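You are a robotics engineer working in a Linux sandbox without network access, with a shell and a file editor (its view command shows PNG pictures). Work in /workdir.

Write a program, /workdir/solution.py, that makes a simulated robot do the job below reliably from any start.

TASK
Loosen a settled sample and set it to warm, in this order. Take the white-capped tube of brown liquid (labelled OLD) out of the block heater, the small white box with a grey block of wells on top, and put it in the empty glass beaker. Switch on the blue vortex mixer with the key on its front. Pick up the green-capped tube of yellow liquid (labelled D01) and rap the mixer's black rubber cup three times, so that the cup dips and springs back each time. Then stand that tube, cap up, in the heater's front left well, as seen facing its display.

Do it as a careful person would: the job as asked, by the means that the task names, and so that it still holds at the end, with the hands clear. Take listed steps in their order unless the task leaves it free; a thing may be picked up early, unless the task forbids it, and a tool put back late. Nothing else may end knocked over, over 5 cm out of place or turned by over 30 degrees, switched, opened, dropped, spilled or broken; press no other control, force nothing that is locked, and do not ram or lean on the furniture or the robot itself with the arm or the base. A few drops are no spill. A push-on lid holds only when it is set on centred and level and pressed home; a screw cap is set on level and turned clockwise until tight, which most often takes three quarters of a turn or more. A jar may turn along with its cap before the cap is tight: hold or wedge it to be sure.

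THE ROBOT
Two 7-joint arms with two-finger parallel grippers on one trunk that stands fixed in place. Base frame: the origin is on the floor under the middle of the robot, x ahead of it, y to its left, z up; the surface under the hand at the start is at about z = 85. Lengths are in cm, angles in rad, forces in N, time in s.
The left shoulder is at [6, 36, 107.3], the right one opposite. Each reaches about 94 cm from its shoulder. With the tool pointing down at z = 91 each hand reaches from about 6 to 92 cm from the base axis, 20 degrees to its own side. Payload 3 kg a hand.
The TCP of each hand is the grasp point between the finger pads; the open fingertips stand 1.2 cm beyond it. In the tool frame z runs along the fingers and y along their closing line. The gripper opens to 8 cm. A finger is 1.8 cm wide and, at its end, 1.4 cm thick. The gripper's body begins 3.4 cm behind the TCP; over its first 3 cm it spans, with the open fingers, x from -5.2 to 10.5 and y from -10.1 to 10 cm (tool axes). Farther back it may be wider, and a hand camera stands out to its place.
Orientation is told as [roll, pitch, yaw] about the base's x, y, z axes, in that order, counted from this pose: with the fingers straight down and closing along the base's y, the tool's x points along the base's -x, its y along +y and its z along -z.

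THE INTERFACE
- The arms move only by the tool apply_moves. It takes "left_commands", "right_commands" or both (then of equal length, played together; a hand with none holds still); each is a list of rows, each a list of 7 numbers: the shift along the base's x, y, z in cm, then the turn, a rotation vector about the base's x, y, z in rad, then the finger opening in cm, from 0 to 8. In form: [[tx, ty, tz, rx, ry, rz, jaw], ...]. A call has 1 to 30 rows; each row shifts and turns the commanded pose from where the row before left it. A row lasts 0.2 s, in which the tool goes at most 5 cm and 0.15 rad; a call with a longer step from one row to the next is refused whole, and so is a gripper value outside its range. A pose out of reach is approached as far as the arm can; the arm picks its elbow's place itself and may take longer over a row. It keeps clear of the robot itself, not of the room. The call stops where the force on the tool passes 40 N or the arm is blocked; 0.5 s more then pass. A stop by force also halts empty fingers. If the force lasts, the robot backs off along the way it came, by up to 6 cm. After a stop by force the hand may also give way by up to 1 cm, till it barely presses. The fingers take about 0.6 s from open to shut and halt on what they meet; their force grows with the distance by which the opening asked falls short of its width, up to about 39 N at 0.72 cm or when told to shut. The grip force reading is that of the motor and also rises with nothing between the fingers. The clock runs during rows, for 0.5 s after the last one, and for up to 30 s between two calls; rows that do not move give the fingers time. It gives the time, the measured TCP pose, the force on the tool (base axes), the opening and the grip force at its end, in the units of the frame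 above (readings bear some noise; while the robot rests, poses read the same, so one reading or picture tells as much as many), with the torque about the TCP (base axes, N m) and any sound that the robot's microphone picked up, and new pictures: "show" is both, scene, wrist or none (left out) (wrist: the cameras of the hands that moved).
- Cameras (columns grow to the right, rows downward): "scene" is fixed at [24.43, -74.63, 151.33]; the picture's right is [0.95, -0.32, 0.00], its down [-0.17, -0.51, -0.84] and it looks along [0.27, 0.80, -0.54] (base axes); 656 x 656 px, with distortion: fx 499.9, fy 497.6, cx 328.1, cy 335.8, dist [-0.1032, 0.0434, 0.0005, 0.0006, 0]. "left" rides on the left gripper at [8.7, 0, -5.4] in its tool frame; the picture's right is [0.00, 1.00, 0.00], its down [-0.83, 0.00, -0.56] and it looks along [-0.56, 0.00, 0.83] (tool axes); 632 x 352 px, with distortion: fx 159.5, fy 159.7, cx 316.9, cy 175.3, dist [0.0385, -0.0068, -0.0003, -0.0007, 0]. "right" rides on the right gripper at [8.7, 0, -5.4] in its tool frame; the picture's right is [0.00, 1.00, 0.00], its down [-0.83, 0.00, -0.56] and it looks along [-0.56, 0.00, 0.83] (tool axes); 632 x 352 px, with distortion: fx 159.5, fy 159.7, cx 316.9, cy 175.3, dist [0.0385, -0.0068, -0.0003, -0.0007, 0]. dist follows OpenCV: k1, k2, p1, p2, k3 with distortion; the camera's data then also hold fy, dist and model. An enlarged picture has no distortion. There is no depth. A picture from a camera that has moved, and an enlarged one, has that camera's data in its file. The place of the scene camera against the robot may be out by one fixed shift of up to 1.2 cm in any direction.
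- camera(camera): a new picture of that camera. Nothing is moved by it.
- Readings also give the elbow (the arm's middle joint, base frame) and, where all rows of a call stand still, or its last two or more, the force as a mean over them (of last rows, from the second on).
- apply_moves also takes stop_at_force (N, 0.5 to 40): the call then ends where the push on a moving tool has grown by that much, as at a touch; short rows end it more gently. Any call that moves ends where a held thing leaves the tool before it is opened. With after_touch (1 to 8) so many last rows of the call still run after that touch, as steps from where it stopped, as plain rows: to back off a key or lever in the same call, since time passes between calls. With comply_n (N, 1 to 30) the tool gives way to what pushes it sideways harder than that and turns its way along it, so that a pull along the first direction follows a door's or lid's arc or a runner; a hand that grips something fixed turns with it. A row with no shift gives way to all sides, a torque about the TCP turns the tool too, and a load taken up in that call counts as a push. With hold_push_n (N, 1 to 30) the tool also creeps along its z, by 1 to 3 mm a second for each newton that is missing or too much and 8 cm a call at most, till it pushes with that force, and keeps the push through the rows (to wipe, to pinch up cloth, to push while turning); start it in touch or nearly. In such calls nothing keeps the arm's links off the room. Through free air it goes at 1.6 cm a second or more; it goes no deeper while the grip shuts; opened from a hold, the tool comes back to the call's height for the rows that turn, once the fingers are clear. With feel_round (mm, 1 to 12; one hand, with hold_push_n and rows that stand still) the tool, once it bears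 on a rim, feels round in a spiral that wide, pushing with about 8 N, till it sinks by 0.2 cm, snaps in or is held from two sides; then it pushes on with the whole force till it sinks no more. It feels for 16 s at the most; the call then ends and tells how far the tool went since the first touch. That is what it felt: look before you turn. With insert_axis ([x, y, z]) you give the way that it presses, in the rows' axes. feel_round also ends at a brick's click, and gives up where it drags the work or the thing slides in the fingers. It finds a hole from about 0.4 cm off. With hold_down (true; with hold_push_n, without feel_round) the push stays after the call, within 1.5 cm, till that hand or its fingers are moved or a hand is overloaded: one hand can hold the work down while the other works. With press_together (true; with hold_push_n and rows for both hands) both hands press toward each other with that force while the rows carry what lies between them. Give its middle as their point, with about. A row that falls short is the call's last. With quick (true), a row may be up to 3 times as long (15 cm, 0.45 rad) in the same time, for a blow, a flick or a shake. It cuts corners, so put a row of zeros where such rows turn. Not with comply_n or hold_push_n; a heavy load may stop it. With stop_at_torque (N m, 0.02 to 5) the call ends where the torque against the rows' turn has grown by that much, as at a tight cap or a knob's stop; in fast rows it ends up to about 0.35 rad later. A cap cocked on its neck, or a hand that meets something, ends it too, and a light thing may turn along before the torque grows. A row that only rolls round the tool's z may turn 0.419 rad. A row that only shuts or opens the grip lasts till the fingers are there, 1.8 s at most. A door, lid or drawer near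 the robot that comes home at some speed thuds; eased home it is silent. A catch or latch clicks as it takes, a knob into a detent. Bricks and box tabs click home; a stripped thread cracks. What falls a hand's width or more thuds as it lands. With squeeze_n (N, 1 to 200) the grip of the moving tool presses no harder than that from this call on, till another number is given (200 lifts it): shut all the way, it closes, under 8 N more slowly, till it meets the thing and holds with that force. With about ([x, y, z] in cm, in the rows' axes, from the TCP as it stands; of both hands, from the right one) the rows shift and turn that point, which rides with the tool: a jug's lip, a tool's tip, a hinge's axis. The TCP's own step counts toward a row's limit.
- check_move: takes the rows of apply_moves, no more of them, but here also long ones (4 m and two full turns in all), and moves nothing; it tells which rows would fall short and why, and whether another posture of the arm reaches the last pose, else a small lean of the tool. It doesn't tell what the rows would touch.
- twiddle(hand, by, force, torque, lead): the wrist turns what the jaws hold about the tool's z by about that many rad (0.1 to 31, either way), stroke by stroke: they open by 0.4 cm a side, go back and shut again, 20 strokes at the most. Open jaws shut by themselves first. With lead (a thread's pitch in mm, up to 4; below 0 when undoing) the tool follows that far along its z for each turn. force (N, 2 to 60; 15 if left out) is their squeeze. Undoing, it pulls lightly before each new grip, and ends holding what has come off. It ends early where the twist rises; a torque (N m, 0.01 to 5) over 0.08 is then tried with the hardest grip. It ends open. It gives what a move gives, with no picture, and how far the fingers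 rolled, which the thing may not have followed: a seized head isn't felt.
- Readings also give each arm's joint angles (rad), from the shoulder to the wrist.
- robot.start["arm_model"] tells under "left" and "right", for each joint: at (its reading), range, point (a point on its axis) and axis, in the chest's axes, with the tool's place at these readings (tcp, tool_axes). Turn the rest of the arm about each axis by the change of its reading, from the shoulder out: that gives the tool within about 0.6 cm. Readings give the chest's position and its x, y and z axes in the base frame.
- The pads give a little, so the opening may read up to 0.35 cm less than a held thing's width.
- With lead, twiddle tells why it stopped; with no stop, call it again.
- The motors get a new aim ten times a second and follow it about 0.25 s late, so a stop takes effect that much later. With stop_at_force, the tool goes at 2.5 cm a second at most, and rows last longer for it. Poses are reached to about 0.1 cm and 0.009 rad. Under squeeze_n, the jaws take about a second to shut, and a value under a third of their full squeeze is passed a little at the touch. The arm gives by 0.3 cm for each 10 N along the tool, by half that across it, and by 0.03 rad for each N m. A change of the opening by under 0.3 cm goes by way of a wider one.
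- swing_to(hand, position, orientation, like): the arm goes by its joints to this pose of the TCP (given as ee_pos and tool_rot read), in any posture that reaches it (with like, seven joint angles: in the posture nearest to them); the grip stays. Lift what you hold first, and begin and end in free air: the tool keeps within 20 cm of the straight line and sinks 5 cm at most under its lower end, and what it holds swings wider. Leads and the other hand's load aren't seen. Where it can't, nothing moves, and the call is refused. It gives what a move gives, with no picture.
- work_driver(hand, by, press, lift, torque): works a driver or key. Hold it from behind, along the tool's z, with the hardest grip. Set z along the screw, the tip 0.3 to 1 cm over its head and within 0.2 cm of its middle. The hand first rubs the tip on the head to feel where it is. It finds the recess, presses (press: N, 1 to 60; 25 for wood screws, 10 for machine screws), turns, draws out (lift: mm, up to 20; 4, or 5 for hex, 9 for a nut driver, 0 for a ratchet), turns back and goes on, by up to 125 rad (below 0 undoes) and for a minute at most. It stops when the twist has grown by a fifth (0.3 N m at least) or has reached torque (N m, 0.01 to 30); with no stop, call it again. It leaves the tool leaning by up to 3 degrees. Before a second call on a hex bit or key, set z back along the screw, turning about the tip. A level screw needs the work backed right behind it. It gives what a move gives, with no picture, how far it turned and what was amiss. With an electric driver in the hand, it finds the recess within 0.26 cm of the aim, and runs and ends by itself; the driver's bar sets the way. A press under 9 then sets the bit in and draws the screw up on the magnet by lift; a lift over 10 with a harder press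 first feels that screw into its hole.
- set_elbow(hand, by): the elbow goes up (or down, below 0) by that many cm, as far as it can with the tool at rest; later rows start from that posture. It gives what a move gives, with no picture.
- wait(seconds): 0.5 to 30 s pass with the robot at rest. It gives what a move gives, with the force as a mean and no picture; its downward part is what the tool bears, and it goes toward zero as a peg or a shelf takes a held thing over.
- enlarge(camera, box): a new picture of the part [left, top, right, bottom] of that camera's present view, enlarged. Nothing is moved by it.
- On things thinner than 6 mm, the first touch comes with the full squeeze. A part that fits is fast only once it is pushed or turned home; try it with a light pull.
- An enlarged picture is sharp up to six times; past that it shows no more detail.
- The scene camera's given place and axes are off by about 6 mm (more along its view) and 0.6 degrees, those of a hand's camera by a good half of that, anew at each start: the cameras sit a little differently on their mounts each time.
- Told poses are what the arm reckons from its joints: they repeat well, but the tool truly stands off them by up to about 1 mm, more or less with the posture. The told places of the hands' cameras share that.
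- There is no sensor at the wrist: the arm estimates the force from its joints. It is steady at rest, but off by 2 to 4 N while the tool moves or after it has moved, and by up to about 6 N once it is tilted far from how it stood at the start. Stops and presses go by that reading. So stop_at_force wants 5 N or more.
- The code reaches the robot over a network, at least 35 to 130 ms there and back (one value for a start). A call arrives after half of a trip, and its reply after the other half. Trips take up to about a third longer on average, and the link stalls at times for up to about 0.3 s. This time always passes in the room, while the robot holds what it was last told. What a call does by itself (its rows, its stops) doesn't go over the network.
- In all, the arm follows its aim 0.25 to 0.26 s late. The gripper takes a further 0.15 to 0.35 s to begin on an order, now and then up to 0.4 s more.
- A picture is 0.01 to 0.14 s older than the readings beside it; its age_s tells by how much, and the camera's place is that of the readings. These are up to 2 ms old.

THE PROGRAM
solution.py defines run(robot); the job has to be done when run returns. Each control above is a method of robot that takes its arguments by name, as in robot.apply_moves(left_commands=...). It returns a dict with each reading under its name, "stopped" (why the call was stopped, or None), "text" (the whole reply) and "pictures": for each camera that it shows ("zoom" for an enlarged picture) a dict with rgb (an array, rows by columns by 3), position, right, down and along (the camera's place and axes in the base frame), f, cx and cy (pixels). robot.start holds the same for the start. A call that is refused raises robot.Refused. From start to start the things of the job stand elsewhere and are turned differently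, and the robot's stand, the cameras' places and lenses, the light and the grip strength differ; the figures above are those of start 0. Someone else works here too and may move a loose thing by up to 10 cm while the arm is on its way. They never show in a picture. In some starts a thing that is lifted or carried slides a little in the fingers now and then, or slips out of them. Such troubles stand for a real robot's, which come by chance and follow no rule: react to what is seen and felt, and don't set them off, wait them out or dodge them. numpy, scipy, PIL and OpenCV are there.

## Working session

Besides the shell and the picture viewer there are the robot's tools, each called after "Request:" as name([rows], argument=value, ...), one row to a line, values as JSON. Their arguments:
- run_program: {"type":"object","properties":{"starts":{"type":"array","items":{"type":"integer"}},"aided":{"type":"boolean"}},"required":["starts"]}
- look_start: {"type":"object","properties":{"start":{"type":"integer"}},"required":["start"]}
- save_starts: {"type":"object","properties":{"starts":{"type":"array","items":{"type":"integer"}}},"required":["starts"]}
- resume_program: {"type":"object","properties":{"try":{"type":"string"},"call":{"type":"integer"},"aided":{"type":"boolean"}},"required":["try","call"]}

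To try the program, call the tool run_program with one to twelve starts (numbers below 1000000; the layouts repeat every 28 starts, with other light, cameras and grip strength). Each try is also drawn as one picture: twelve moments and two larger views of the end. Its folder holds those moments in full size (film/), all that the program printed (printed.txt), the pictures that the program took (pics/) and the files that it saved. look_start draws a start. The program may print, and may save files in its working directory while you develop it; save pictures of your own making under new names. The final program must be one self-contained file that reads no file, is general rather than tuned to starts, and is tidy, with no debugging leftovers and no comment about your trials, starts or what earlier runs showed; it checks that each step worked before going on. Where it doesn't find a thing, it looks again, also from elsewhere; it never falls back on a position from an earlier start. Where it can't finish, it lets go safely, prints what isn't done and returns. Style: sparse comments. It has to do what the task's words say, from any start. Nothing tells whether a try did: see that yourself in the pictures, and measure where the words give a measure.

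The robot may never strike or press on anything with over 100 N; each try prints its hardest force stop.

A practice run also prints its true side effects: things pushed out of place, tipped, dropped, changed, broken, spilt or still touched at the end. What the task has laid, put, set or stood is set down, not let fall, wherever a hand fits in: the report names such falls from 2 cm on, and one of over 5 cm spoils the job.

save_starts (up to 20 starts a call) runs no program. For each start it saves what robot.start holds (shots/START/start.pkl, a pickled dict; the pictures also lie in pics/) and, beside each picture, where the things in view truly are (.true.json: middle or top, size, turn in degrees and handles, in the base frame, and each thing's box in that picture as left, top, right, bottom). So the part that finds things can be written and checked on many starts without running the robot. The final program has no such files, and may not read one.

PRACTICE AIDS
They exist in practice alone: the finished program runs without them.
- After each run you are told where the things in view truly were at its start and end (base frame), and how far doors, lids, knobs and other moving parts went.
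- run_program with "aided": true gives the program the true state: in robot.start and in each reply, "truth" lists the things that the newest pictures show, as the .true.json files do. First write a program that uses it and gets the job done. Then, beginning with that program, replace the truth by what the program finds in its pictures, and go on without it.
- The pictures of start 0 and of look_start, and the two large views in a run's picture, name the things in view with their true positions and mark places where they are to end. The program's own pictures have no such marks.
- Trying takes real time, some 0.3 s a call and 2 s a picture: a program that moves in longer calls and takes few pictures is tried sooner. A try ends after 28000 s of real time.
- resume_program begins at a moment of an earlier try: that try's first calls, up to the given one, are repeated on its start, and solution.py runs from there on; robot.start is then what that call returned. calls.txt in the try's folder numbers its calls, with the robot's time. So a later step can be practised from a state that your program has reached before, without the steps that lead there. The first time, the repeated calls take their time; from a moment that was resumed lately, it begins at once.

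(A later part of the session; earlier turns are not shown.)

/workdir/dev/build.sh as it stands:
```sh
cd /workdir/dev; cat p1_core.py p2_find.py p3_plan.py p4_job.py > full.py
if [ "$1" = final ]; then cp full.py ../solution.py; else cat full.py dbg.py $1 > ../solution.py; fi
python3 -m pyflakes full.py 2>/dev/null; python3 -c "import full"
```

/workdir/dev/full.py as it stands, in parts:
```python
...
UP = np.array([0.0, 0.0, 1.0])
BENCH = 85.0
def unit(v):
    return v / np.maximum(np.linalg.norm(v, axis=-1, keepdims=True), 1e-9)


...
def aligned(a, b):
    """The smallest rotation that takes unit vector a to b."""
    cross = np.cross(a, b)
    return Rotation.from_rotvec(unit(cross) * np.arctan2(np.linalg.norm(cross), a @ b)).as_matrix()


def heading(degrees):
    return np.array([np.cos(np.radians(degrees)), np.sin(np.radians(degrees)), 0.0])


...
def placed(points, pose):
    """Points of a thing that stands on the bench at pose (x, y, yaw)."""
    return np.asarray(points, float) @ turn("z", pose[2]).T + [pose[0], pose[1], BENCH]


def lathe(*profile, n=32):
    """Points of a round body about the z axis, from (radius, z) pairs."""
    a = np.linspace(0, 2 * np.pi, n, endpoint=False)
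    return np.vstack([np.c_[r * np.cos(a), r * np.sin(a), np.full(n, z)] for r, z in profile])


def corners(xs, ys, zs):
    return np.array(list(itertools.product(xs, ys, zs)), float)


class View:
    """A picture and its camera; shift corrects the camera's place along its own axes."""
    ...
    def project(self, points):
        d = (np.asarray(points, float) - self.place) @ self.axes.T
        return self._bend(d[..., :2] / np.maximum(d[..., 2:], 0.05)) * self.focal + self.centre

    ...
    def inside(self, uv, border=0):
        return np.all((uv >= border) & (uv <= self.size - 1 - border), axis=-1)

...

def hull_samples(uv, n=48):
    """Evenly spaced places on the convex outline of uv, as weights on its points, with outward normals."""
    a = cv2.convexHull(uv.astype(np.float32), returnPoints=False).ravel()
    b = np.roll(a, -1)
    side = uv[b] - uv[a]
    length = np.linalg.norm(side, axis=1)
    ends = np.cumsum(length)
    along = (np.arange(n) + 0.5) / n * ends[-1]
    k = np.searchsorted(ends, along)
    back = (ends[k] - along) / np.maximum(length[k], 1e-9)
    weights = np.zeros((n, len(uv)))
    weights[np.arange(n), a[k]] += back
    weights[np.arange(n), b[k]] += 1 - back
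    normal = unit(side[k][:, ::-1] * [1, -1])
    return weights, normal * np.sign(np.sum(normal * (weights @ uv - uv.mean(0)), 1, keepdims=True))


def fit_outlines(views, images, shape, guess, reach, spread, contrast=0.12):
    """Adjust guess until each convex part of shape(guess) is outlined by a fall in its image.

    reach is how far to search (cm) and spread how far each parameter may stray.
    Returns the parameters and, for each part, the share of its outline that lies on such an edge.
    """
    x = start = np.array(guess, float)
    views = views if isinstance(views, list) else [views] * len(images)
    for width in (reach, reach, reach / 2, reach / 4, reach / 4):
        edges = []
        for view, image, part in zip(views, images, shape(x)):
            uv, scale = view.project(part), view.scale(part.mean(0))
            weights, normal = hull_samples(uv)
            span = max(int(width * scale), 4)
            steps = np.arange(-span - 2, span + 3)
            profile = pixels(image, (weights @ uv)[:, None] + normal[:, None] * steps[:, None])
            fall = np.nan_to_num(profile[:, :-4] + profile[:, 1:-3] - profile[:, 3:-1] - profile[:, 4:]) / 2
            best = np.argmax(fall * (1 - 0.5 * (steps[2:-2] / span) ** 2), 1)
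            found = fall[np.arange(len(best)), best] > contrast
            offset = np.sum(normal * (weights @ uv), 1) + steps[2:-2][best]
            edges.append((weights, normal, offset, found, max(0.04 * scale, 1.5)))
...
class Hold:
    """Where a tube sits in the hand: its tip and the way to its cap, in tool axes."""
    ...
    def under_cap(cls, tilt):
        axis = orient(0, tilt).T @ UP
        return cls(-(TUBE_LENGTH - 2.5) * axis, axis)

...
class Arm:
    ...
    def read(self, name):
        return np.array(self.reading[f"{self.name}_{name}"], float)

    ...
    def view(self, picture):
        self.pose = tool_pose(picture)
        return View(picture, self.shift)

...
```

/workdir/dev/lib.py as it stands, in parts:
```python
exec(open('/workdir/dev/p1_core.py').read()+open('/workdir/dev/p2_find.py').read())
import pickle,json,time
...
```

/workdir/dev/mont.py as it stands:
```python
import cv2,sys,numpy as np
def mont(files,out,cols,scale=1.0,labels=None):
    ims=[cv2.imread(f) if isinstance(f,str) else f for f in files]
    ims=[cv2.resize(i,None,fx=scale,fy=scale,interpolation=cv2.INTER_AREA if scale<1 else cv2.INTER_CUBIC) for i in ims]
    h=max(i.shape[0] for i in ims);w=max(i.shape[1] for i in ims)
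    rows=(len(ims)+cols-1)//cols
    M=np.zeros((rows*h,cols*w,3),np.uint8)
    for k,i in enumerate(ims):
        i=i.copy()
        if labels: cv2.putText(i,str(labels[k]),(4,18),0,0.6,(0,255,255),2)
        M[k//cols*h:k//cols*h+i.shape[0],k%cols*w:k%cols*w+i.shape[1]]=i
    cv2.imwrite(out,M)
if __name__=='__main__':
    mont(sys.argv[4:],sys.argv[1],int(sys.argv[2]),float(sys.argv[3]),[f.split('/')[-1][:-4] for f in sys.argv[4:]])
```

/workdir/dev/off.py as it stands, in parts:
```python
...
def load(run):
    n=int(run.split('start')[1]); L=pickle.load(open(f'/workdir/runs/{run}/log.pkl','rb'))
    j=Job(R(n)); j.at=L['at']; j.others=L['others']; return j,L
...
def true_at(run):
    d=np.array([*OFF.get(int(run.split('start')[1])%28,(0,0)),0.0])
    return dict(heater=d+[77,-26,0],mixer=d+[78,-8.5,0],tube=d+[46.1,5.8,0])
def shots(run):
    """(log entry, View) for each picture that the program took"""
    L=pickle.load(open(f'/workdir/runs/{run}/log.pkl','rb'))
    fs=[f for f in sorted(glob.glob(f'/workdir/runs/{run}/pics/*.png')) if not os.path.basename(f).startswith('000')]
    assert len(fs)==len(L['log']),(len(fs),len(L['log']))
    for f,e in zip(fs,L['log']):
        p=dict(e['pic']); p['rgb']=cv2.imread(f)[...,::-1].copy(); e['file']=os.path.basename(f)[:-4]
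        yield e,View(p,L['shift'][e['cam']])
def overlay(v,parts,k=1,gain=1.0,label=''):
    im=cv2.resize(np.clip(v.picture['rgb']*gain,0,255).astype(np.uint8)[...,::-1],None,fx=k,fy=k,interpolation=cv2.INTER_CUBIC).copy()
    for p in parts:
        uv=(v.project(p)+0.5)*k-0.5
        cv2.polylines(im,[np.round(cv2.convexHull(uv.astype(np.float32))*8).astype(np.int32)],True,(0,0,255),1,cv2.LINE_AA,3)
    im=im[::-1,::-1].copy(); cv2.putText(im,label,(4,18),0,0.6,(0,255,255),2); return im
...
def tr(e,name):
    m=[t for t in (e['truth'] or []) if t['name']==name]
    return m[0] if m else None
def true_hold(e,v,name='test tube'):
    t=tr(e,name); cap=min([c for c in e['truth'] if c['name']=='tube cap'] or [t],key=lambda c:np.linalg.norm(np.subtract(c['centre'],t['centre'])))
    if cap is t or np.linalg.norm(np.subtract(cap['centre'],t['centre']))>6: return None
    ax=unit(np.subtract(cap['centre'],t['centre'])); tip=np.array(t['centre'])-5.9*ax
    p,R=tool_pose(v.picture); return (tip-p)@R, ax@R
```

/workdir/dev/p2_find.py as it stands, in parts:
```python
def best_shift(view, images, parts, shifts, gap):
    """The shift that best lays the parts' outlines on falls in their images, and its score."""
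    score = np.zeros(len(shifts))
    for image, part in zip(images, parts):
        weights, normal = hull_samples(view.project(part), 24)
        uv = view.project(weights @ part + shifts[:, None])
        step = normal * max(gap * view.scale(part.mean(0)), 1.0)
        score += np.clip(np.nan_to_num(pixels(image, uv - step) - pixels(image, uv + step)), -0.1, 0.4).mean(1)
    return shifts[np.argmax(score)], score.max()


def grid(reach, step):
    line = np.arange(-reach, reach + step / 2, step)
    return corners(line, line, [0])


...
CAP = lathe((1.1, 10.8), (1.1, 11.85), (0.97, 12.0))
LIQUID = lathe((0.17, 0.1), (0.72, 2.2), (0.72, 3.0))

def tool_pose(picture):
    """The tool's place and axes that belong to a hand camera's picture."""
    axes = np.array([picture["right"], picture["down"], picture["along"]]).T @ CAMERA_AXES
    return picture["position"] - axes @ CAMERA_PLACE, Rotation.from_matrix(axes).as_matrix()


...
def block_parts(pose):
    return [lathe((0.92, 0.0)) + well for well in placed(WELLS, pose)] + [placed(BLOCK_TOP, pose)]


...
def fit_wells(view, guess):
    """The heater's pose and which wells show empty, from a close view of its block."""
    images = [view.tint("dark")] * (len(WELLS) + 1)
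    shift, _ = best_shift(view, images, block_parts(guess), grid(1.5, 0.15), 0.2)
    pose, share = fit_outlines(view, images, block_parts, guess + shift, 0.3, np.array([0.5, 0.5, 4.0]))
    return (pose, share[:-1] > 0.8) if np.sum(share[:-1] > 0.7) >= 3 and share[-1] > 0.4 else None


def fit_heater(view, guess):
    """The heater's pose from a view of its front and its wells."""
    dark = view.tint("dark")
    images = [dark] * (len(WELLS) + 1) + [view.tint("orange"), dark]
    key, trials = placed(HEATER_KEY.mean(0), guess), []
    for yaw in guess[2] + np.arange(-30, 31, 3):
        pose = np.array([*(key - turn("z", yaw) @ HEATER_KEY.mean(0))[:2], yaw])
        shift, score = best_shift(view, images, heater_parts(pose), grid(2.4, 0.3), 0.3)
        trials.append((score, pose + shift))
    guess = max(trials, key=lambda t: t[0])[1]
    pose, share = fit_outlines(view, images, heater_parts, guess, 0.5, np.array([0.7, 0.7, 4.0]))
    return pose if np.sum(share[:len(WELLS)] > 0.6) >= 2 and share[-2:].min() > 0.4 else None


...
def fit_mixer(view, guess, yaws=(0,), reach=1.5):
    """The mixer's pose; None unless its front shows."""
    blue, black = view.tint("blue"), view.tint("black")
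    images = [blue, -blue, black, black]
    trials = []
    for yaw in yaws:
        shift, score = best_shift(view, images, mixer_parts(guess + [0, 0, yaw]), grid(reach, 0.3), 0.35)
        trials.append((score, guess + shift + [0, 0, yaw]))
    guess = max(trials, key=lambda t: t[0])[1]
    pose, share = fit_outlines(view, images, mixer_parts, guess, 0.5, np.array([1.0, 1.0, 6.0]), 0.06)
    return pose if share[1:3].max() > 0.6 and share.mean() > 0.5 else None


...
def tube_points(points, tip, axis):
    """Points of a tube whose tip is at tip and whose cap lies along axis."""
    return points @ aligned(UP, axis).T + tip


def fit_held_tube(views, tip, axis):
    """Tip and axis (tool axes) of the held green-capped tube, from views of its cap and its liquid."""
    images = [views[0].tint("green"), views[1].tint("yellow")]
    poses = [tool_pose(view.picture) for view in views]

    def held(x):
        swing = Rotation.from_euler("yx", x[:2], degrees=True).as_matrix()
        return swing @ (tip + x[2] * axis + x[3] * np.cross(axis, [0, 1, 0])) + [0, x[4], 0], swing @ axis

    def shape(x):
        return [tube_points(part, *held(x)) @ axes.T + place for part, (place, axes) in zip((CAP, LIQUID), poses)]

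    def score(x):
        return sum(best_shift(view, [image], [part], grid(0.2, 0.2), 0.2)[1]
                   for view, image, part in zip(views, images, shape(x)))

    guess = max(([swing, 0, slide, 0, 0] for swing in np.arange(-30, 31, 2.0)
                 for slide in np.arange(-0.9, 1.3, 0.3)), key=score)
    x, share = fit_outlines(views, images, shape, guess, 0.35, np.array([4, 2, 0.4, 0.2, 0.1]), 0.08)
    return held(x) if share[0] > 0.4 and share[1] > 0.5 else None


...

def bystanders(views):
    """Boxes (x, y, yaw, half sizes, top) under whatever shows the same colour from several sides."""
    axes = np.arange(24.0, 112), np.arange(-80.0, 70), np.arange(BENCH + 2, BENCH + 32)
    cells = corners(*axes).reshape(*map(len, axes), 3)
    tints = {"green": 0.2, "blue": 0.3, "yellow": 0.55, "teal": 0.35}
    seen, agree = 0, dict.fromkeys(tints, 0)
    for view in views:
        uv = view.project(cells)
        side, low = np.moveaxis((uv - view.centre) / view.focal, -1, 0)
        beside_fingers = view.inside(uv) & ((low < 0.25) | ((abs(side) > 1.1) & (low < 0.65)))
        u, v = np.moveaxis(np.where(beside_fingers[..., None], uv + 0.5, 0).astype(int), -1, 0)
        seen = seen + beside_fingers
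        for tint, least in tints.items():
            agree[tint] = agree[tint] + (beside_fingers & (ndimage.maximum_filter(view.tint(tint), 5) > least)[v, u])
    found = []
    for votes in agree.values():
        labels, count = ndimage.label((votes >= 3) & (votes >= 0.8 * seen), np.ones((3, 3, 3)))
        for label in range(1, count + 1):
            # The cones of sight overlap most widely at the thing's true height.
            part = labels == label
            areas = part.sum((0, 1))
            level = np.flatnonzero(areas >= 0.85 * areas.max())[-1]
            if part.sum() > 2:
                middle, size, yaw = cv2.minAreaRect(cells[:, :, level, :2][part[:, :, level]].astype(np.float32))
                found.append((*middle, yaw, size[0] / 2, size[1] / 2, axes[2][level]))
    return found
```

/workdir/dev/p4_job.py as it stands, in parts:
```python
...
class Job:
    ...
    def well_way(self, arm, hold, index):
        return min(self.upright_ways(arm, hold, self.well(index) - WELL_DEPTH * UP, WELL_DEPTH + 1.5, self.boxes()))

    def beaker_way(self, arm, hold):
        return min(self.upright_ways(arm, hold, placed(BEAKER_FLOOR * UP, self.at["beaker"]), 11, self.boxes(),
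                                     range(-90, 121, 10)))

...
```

```bash
cd /workdir; python3 - <<'E'
def rep(a,b):
    global s
    assert s.count(a)==1,(s.count(a),a); s=s.replace(a,b)
p='dev/p1_core.py'; s=open(p).read()
i=s.index('def hull_samples'); j=s.index('    b = np.roll(a, -1)')
s=s[:i]+'''def outline_samples(uv, n=48, convex=True):
    """Evenly spaced places on the hull (or else the loop) of uv, as weights on its points, with outward normals."""
    a = cv2.convexHull(uv.astype(np.float32), returnPoints=False).ravel() if convex else np.arange(len(uv))
'''+s[j:]
rep('''    normal = unit(side[k][:, ::-1] * [1, -1])
    return weights, normal * np.sign(np.sum(normal * (weights @ uv - uv.mean(0)), 1, keepdims=True))''','''    normal = side[:, ::-1] * [1, -1]
    return weights, unit(normal[k]) * np.sign(np.sum(normal * uv[a]))''')
rep('''contrast=0.12):
    """Adjust guess until each convex part of shape(guess) is outlined by a fall in its image.

    reach is how far to search (cm) and spread how far each parameter may stray.''','''contrast=0.12, loops=()):
    """Adjust guess until each part of shape(guess) is outlined by a fall in its image.

    reach is how far to search (cm), spread how far each parameter may stray; parts not in loops are convex.''')
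rep("for view, image, part in zip(views, images, shape(x)):\n            uv, scale","for k, (view, image, part) in enumerate(zip(views, images, shape(x))):\n            uv, scale")
rep("hull_samples(uv)","outline_samples(uv, convex=k not in loops)")
open(p,'w').write(s)
p='dev/p2_find.py'; s=open(p).read()
rep("hull_samples(","outline_samples(")
rep("LIQUID = lathe((0.17, 0.1), (0.72, 2.2), (0.72, 3.0))","""CAP_FRONT = np.array([1.1 * heading(a) + z * UP for z, way in ((10.85, 1), (12.05, -1)) for a in range(-84, 85, 12)[::way]])
LIQUID = lathe((0.17, 0.05), (0.72, 2.2), (0.72, 3.2))""")
rep('''    return points @ aligned(UP, axis).T + tip''','''    front = unit(np.cross(axis, [0, 1, 0]))
    return points @ np.array([front, np.cross(axis, front), axis]) + tip''')
rep("zip((CAP, LIQUID), poses)]","zip((CAP_FRONT, LIQUID), poses)]")
rep("np.array([4, 2, 0.4, 0.2, 0.1]), 0.08)\n    return held(x) if share[0] > 0.4 and share[1] > 0.5 else None","np.array([4, 2, 0.4, 0.2, 0.1]), 0.08, [0])\n    return held(x) if share.min() > 0.4 else None")
rep('''    shift, _ = best_shift(view, images, block_parts(guess), grid(1.5, 0.15), 0.2)
''','''    shift, _ = best_shift(view, images, block_parts(guess), grid(5.0, 0.25), 0.25)
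''')
rep(" and share[-1] > 0.4 else None"," else None")
rep('''    pose, share = fit_outlines(view, images, heater_parts, guess, 0.5, np.array([0.7, 0.7, 4.0]))
''','''    pose, share = fit_standing(view, images, heater_parts, guess, 0.1)
''')
rep('''    pose, share = fit_outlines(view, images, mixer_parts, guess, 0.5, np.array([1.0, 1.0, 6.0]), 0.06)
''','''    pose, share = fit_standing(view, images, mixer_parts, guess, 0.06)
''')
rep('''def grid(reach''','''def fit_standing(view, images, parts, guess, contrast):
    """The pose of a thing on the bench; its height gives a little, since the camera may be slightly askew."""
    give = np.linalg.norm(placed(np.zeros(3), guess) - view.place) / 250
    x, share = fit_outlines(view, images, lambda x: [part + x[3] * UP for part in parts(x[:3])], [*guess, 0],
                            0.5, np.array([1.0, 1.0, 5.0, give]), contrast)
    return x[:3], share


def grid(reach''')
open(p,'w').write(s)
E
sh dev/build.sh; cat > dev/ev.py <<'E'
from off import *
import full
last=[None]; _f=full.fit_outlines
def _g(*a,**k):
    r=_f(*a,**k); last[0]=r; return r
full.fit_outlines=_g
def runs(*pre): return [r for r in sorted(os.listdir('/workdir/runs')) if r.startswith(pre) and os.path.exists(f'/workdir/runs/{r}/log.pkl')]
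E
cat > dev/t.py <<'E'
from ev import *
ims=[]
for r in runs('010','012'):
    S=[(e,v) for e,v in shots(r) if 'see_hold' in e['who'][:2]]
    for (e,v),(e2,v2) in list(zip(S[::2],S[1::2]))[:2]:
        h=true_hold(e,v); n=Hold.under_cap(25 if '21' in r else 30)
        f=fit_held_tube([v,v2],n.tip,n.axis); print(r,'true',h[0],'est',f and f[0],last[0][0],last[0][1], f and round(float((f[0]-h[0])@h[1]),2))
        if f:
          for w,part in ((v,CAP_FRONT),(v2,LIQUID)):
            p,R=tool_pose(w.picture); ims.append(overlay(w,[q[None]+np.zeros((2,3)) for q in tube_points(part,*f)@R.T+p],0.6,1.3))
mont(ims,'m.png',4)
E
cd dev; sed -i 's/cv2.polylines(im,\[np.round(cv2.convexHull(uv.astype(np.float32))\*8)/cv2.polylines(im,[np.round((cv2.convexHull(uv.astype(np.float32)) if len(uv)>2 else uv+[[-1,0],[1,0]])*8)/' off.py; python3 t.py
```

```text
010_start0 true [ 4.87 -0.08  8.51] est [ 5.14 -0.03  8.3 ] [ 1.25  0.34 -0.26  0.08  0.02] [0.79 0.96] 0.05
010_start0 true [ 5.27 -0.09  8.1 ] est [ 5.52 -0.02  7.85] [ 4.96  0.27 -0.09  0.03  0.01] [0.88 0.88] 0.09
012_start21 true [ 4.01 -0.23  8.6 ] est [ 4.27 -0.    8.34] [1.49 0.03 0.13 0.1  0.  ] [0.56 0.92] 0.12
012_start21 true [4.13 0.06 8.42] est [4.49 0.05 8.15] [ 3.73 -0.36  0.2   0.02 -0.  ] [0.67 0.83] 0.08
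012_start4 true [4.89 0.28 8.24] est [5.07 0.04 7.85] [ 0.22 -0.1   0.16  0.43  0.02] [0.62 0.94] 0.25
012_start4 true [5.33 0.23 7.56] est [5.49 0.05 7.17] [ 5.85 -0.33  0.48  0.25  0.01] [0.67 0.83] 0.25
012_start5 true [5.04 0.04 8.01] est [5.13 0.06 7.75] [ 2.67 -0.82  0.2   0.13 -0.05] [0.6  0.94] 0.17
012_start5 true [5.15 0.08 7.61] est [5.35 0.03 7.27] [ 5.62 -0.05  0.48  0.11  0.03] [0.85 0.92] 0.18
```

View /workdir/dev/m.png

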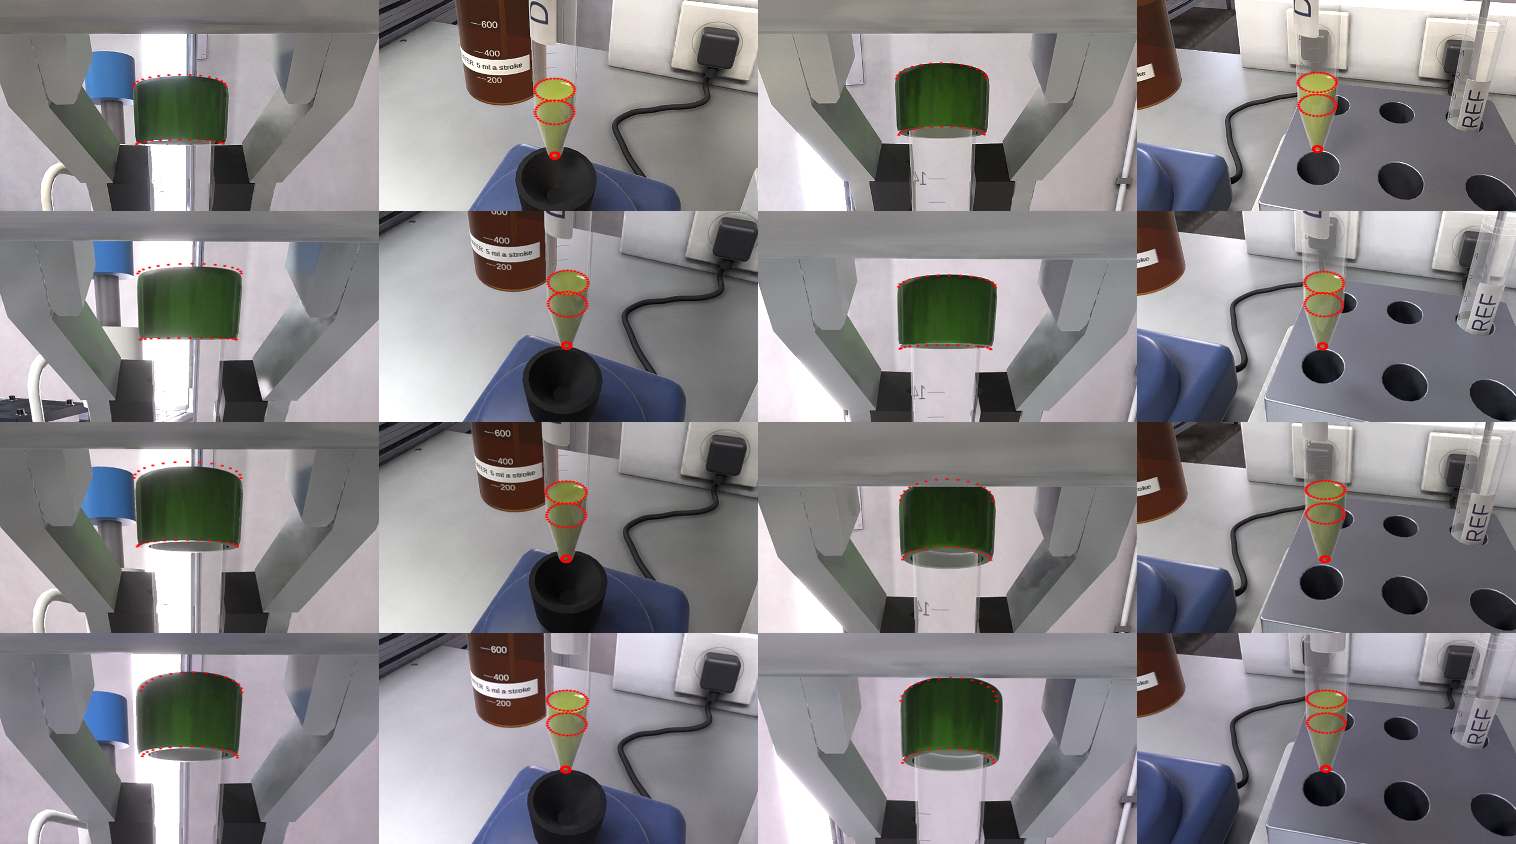

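```bash
cd /workdir; sed -i 's/((10.85, 1), (12.05, -1))/((11.0, 1), (12.15, -1))/; s/LIQUID = lathe((0.17, 0.05), (0.72, 2.2), (0.72, 3.2))/LIQUID = lathe((0.17, 0.3), (0.72, 2.5), (0.72, 3.5))/' dev/p2_find.py; sh dev/build.sh; cd dev; python3 t.py; cat > ev2.py <<'E'
from ev import *
from multiprocessing import Pool
rng=np.random.default_rng(0)
def one(r):
    T=true_at(r); out=[]
    for e,v in shots(r):
        if 'zoom' not in e['file']: continue
        who=e['who'][1]
        def add(kind,res,true): out.append((kind,r,e['file'],None if res is None else res-true,last[0][1]))
        if who=='see_wells':
            f=fit_wells(v,T['heater']+[0.4,-0.4,1]); add('wells',f and f[0],T['heater'])
        if who=='see_mixer': add('key',fit_mixer(v,T['mixer']+[0.4,-0.4,1],(-4,0,4)),T['mixer'])
        if who=='spot':
            c=v.project(placed((-2,0,8),T['heater']))
            if np.linalg.norm(c-v.size/2)<60: add('heater',fit_heater(v,T['heater']+[0.8,-0.8,10]),T['heater'])
            c=v.project(placed((0,0,5.5),T['mixer']))
            if np.linalg.norm(c-v.size/2)<70: add('mixer',fit_mixer(v,T['mixer']+[-1,0.5,0],range(-45,46,9),3.6),T['mixer'])
    return out
if __name__=='__main__':
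    R=sum(Pool(8).map(one,runs(*sys.argv[1:])),[])
    for kind in ('heater','mixer','wells','key'):
        A=[x for x in R if x[0]==kind]; E=np.array([x[3] for x in A if x[3] is not None]).reshape(-1,3); S=np.array([x[4] for x in A])
        print(kind,len(A),'ok',len(E),'mean',E.mean(0),'max',abs(E).max(0),'share med',np.median(S,0),'min',S.min(0))
        for x in [x for x in A if x[3] is None][:8]: print('   fail',x[1:3],x[4])
E
nproc; time OMP_NUM_THREADS=1 python3 ev2.py 012
```

```text
010_start0 true [ 4.87 -0.08  8.51] est [ 5.32 -0.03  8.37] [ 1.23  0.32 -0.42  0.21  0.02] [0.81 0.69] -0.1
010_start0 true [ 5.27 -0.09  8.1 ] est [ 5.8  -0.05  7.87] [ 4.93  0.43 -0.27  0.25  0.01] [0.9  0.71] -0.08
012_start21 true [ 4.01 -0.23  8.6 ] est [4.45 0.   8.43] [ 1.94  0.01 -0.03  0.14  0.01] [0.75 0.71] -0.03
012_start21 true [4.13 0.06 8.42] est [4.82 0.03 8.13] [ 4.63 -0.21  0.05  0.17 -0.  ] [0.94 0.71] -0.05
012_start4 true [4.89 0.28 8.24] est [5.28 0.04 7.92] [ 1.41 -0.19 -0.01  0.38  0.01] [0.75 0.67] 0.08
012_start4 true [5.33 0.23 7.56] est [5.7  0.05 7.25] [ 5.69 -0.28  0.29  0.4   0.01] [0.75 0.62] 0.06
012_start5 true [5.04 0.04 8.01] est [5.06 0.04 8.16] [-4.77  0.4  -0.03  1.1   0.09] [0.44 0.85] -0.14
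012_start5 true [5.15 0.08 7.61] est [5.52 0.04 7.44] [ 3.83 -0.37  0.25  0.44 -0.  ] [0.92 0.88] -0.05
2
heater 42 ok 41 mean [ 0.01  0.08 -0.1 ] max [0.22 0.31 0.63] share med [0.44 1.   1.   0.92 1.   0.44 0.27 0.73 0.92] min [0.17 0.77 0.77 0.21 0.31 0.17 0.06 0.31 0.71]
   fail ('012_start7', '052_zoom') [0.35 1.   1.   0.96 1.   0.19 0.08 0.31 0.9 ]
mixer 6 ok 6 mean [ 0.07  0.19 -0.27] max [0.28 0.34 0.55] share med [0.54 0.88 1.   0.91] min [0.5  0.65 1.   0.75]
wells 23 ok 23 mean [-0.11 -0.04  0.08] max [0.42 0.22 0.48] share med [0.71 1.   0.96 0.4  1.   0.29 0.35] min [0.17 0.98 0.65 0.25 0.6  0.23 0.21]
key 6 ok 6 mean [-0.06  0.03 -0.13] max [0.18 0.09 0.51] share med [0.67 0.75 0.9  0.95] min [0.56 0.6  0.52 0.71]
real	0m9.424s
user	0m17.553s
sys	0m0.241s
```

```bash
cd /workdir/dev; cat > t2.py <<'E'
from off import *
for r in sorted(os.listdir('../runs')):
    if not r.startswith(('012')): continue
    j,L=load(r); T=true_at(r); d=T['mixer']-[78,-8.5,0]
    B=np.array(j.others); B[:,:2]-=d[:2]
    print(r,' | '.join('%.0f,%.0f %.0fx%.0f@%.0f h%.0f'%(b[0],b[1],2*b[3],2*b[4],b[2],b[6]-1.5) for b in B if b[0]<90 and -56<b[1]<4))
j,L=load('012_start24'); print(j.at)
for arm in j.arms:
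  for tilt in range(40,60,5):
    h=Hold.under_cap(tilt); print(arm.name,tilt,np.array(j.well_way(arm,h,0)),np.array(j.beaker_way(arm,h)))
E
python3 t2.py
```

```text
012_start20 34,-53 4x2@56 h87 | 52,-52 5x5@90 h98 | 61,-50 5x0@-90 h108 | 62,-46 10x1@90 h97 | 76,-52 23x23@90 h103
012_start21 33,-50 3x10@11 h87 | 62,-54 5x1@90 h94 | 52,-51 6x5@90 h98 | 62,-46 13x2@90 h96 | 74,-50 23x17@90 h103 | 63,-56 1x0@-90 h95
012_start24 31,-48 9x6@90 h89 | 62,-54 4x2@90 h95 | 53,-51 6x6@90 h98 | 55,-36 3x0@-90 h109 | 57,-46 4x0@-90 h108 | 62,-51 20x5@90 h97 | 72,-52 23x8@86 h101
012_start4 33,-43 1x1@45 h89 | 63,-56 3x0@-90 h94 | 32,-44 2x3@90 h87 | 52,-52 5x5@90 h98 | 62,-46 9x1@90 h95 | 76,-52 23x19@90 h103
012_start5 32,-44 2x0@180 h89 | 53,-50 6x4@90 h99 | 61,-42 3x0@-90 h108 | 64,-47 8x1@90 h93 | 62,-44 5x0@-90 h105 | 74,-51 22x17@90 h103
012_start7 33,-48 2x9@18 h89 | 78,-8 11x13@90 h91 | 32,-42 2x2@90 h89 | 53,-50 5x4@90 h99 | 64,-49 2x1@90 h92 | 63,-45 1x1@45 h92 | 75,-52 24x18@90 h103
{'heater': array([ 92.21, -10.69,  -0.34]), 'mixer': array([93.25,  6.94, -0.5 ]), 'tube': array([61.45, 21.84,  0.  ]), 'beaker': array([ 63.14, -18.69,   0.  ])}
right 40 [   inf -11.73] [0.46 6.84]
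right 45 [   inf -11.73] [ 0.91 16.84]
right 50 [   inf -11.73] [ 1.65 16.84]
right 55 [   inf -11.73] [ 2.61 16.84]
left 40 [   inf -56.35] [  0.41 -43.75]
left 45 [   inf -56.35] [  0.91 -43.75]
left 50 [   inf -56.35] [  1.65 -43.75]
left 55 [   inf -56.35] [  2.61 -43.75]
```

```bash
cd /workdir; python3 - <<'E'
p='dev/p2_find.py'; s=open(p).read()
i=s.index('def bystanders')
s=s[:i]+'''def bystanders(views):
    """Boxes (x, y, yaw, half sizes, top) under whatever shows the same colour from several sides."""
    axes = np.arange(24.0, 112), np.arange(-80.0, 70), np.arange(BENCH + 2, BENCH + 32)
    cells, sights, found = corners(*axes).reshape(*map(len, axes), 3), [], []
    for view in views:
        uv = view.project(cells)
        side, low = np.moveaxis((uv - view.centre) / view.focal, -1, 0)
        beside_fingers = view.inside(uv) & ((low < 0.25) | ((abs(side) > 1.1) & (low < 0.65)))
        u, v = np.moveaxis(np.where(beside_fingers[..., None], uv + 0.5, 0).astype(int), -1, 0)
        sights.append((beside_fingers, v, u))
    for tint, least in (("green", 0.2), ("blue", 0.3), ("yellow", 0.55), ("teal", 0.35)):
        masks = [ndimage.maximum_filter(view.tint(tint), 5) > least for view in views]
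        votes = sum(seen & mask[v, u] for mask, (seen, v, u) in zip(masks, sights))
        solid = (votes >= 3) & (votes >= 0.8 * sum(seen for seen, _, _ in sights))
        labels, _ = ndimage.label(solid, np.ones((3, 3, 3)))
        for part in sorted(ndimage.value_indices(labels, ignore_value=0).values(), key=lambda p: -len(p[0])):
            # Colour that a larger thing accounts for is no sign of another one.
            if sum(np.mean(seen[part] & mask[v[part], u[part]]) > 0.5 for mask, (seen, v, u) in zip(masks, sights)) < 3:
                continue
            for mask, (seen, v, u) in zip(masks, sights):
                taken = np.zeros_like(mask)
                taken[v[part], u[part]] = True
                mask &= ~ndimage.maximum_filter(taken, 9)
            # The cones of sight overlap most widely at the thing's true height.
            areas = np.bincount(part[2])
            level = np.flatnonzero(areas >= 0.85 * areas.max())[-1]
            middle, size, yaw = cv2.minAreaRect(cells[part][part[2] == level, :2].astype(np.float32))
            found.append((*middle, yaw, size[0] / 2, size[1] / 2, axes[2][level]))
    return found
'''
open(p,'w').write(s)
E
sh dev/build.sh; cd dev; cat > ev3.py <<'E'
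from ev import *
import time
for r in runs(*sys.argv[1:]):
    j,L=load(r); T=true_at(r); d=T['mixer']-[78,-8.5,0]
    vs=[View(pic(r,'000_'+a),L['shift'][a]) for a in ('left','right')]+[v for e,v in shots(r) if e['who'][:2]==['look','survey']]
    t=time.time(); B=np.array(bystanders(vs)); B[:,:2]-=d[:2]
    print(r,round(time.time()-t,1),' | '.join('%.0f,%.0f %.0fx%.0f@%.0f h%.0f'%(b[0],b[1],2*b[3],2*b[4],b[2],b[5]) for b in B if b[0]<85 and b[5]>92))
E
python3 ev3.py 012; cat > t2.py <<'E'
from ev import *
V=[]
for r in runs('010','012'):
    S=[(e,v) for e,v in shots(r) if 'see_hold' in e['who'][:2]]
    for (e,v),(e2,v2) in list(zip(S[::2],S[1::2]))[:2]:
        V.append((v,v2,true_hold(e,v)))
views=[w for v,v2,h in V for w in (v,v2)]; images=[i for v,v2,h in V for i in (v.tint('green'),v2.tint('yellow'))]
def shape(x):
    q=x[:8]; cap=np.array([q[0]*heading(a)+z*UP for z,way in ((q[1],1),(q[2],-1)) for a in range(-84,85,12)[::way]])
    liq=lathe((q[3],q[4]),(q[5],q[6]),(q[5],q[7])); out=[]
    for k,(v,v2,h) in enumerate(V):
        d=x[8+6*k:14+6*k]; tip=h[0]+d[:3]; ax=unit(h[0]+11.4*h[1]+d[3:]-tip)
        for w,part in ((v,cap),(v2,liq)):
            p,R=tool_pose(w.picture); out.append(tube_points(part,tip,ax)@R.T+p)
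    return out
x=np.r_[1.1,10.9,12.1,0.17,0.1,0.72,2.2,3.3,np.zeros(6*len(V))]
for it in range(2):
    x,sh=fit_outlines(views,images,shape,np.r_[x[:8],x[8:]*(it>0)],0.5,np.r_[np.full(8,0.5),np.full(6*len(V),0.12)],0.08,range(0,99,2)); print(x[:8],sh, x[8:].reshape(-1,6).mean(0))
E
python3 t2.py
```

```text
012_start20 0.5 52,-63 4x2@90 h106 | 47,-61 2x6@14 h111 | 46,6 2x2@90 h97 | 62,31 3x1@45 h114 | 56,16 4x1@45 h98 | 55,9 4x1@45 h98 | 60,6 2x3@90 h97 | 52,-52 5x5@90 h98 | 76,-52 23x23@90 h103 | 62,-46 10x1@90 h97 | 56,10 2x1@45 h97 | 60,6 2x1@0 h97 | 56,16 1x1@90 h97
012_start21 0.6 52,-63 3x6@27 h106 | 62,-54 5x1@90 h94 | 46,-62 2x1@90 h111 | 46,6 2x2@90 h97 | 60,6 2x2@90 h97 | 55,16 2x2@90 h98 | 56,10 3x1@45 h98 | 52,-51 6x5@90 h98 | 74,-50 23x17@90 h103 | 62,-46 13x2@90 h96 | 60,6 1x1@90 h97 | 63,-56 1x0@-90 h95 | 55,16 0x0@0 h98 | 56,10 1x0@-90 h97 | 62,-54 0x0@0 h99
012_start24 0.5 52,-62 3x6@27 h107 | 62,-54 4x2@90 h95 | 48,-62 5x1@90 h110 | 46,6 3x2@90 h97 | 60,5 4x2@45 h98 | 55,15 4x3@45 h98 | 53,-51 6x6@90 h98 | 72,-52 23x8@86 h101 | 62,-51 20x5@90 h97 | 59,5 2x1@45 h98 | 56,16 3x2@27 h97 | 56,10 2x1@0 h97
012_start4 0.6 52,-62 3x3@90 h107 | 47,-62 5x0@-90 h111 | 46,6 2x2@90 h97 | 63,-56 3x0@-90 h94 | 48,-59 0x0@0 h94 | 60,6 2x2@90 h97 | 56,10 2x2@90 h97 | 56,16 2x2@90 h97 | 52,-52 5x5@90 h98 | 76,-52 23x19@90 h103 | 62,-46 9x1@90 h95 | 56,9 1x1@45 h97 | 60,5 1x1@45 h97 | 56,16 1x0@180 h97
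012_start5 0.5 52,-62 5x3@90 h107 | 46,6 2x2@90 h98 | 48,-62 1x1@45 h108 | 55,16 3x2@45 h98 | 60,5 3x1@45 h98 | 56,10 2x2@90 h97 | 53,-50 6x4@90 h99 | 74,-51 22x17@90 h103 | 64,-47 8x1@90 h93 | 60,6 2x1@0 h97 | 56,10 2x1@0 h97 | 56,16 1x1@45 h97
012_start7 0.5 52,-60 5x2@90 h108 | 46,6 2x2@90 h97 | 48,-63 4x0@-90 h109 | 47,-62 3x0@-90 h111 | 56,10 2x2@90 h97 | 56,16 2x2@90 h97 | 60,5 3x1@27 h98 | 53,-50 5x4@90 h99 | 75,-52 24x18@90 h103 | 56,9 0x0@0 h97 | 60,5 0x0@0 h97
[ 1.11 11.   12.14  0.22  0.09  0.71  2.16  3.19] [0.79 1.   0.92 0.92 0.77 0.96 0.98 0.85 0.77 1.   0.75 0.96 0.65 0.98 0.94 0.81] [ 0.06 -0.02 -0.05 -0.02  0.02  0.01]
[ 1.11 11.   12.14  0.22  0.09  0.71  2.17  3.2 ] [0.79 1.   0.92 0.92 0.75 0.96 0.98 0.85 0.79 1.   0.73 0.96 0.65 0.96 0.92 0.85] [ 0.07 -0.02 -0.05 -0.02  0.02  0.01]
```

```bash
cd /workdir; sed -i 's/LIQUID = lathe((0.17, 0.3), (0.72, 2.5), (0.72, 3.5))/LIQUID = lathe((0.22, 0.09), (0.71, 2.17), (0.71, 3.2))/; s/share\[-2:\].min() > 0.4 else None/share[-2:].mean() > 0.4 else None/' dev/p2_find.py; sh dev/build.sh; cd dev; python3 t.py | cut -c1-140
```

```text
010_start0 true [ 4.87 -0.08  8.51] est [ 4.99 -0.03  8.53] [-0.19  0.32 -0.38  0.09  0.02] [0.79 1.  ] -0.07
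010_start0 true [ 5.27 -0.09  8.1 ] est [ 5.35 -0.02  8.11] [ 2.83  0.28 -0.21  0.1   0.02] [0.92 0.92] -0.04
012_start21 true [ 4.01 -0.23  8.6 ] est [ 4.01 -0.    8.61] [ 0.  0. -0.  0. -0.] [0.77 0.71] -0.01
012_start21 true [4.13 0.06 8.42] est [4.36 0.05 8.32] [ 2.5  -0.32  0.1   0.03 -0.  ] [1.  0.9] -0.02
012_start4 true [4.89 0.28 8.24] est [4.96 0.04 8.07] [ 0.06 -0.2   0.04  0.25  0.01] [0.77 1.  ] 0.12
012_start4 true [5.33 0.23 7.56] est [5.35 0.04 7.42] [ 4.27 -0.24  0.35  0.24  0.01] [0.75 0.96] 0.11
012_start5 true [5.04 0.04 8.01] est [4.95 0.05 8.02] [ 0.17 -0.51  0.08  0.25 -0.02] [0.62 1.  ] 0.04
012_start5 true [5.15 0.08 7.61] est [5.12 0.04 7.61] [ 2.37 -0.38  0.33  0.25 -0.01] [0.94 0.92] 0.01
```

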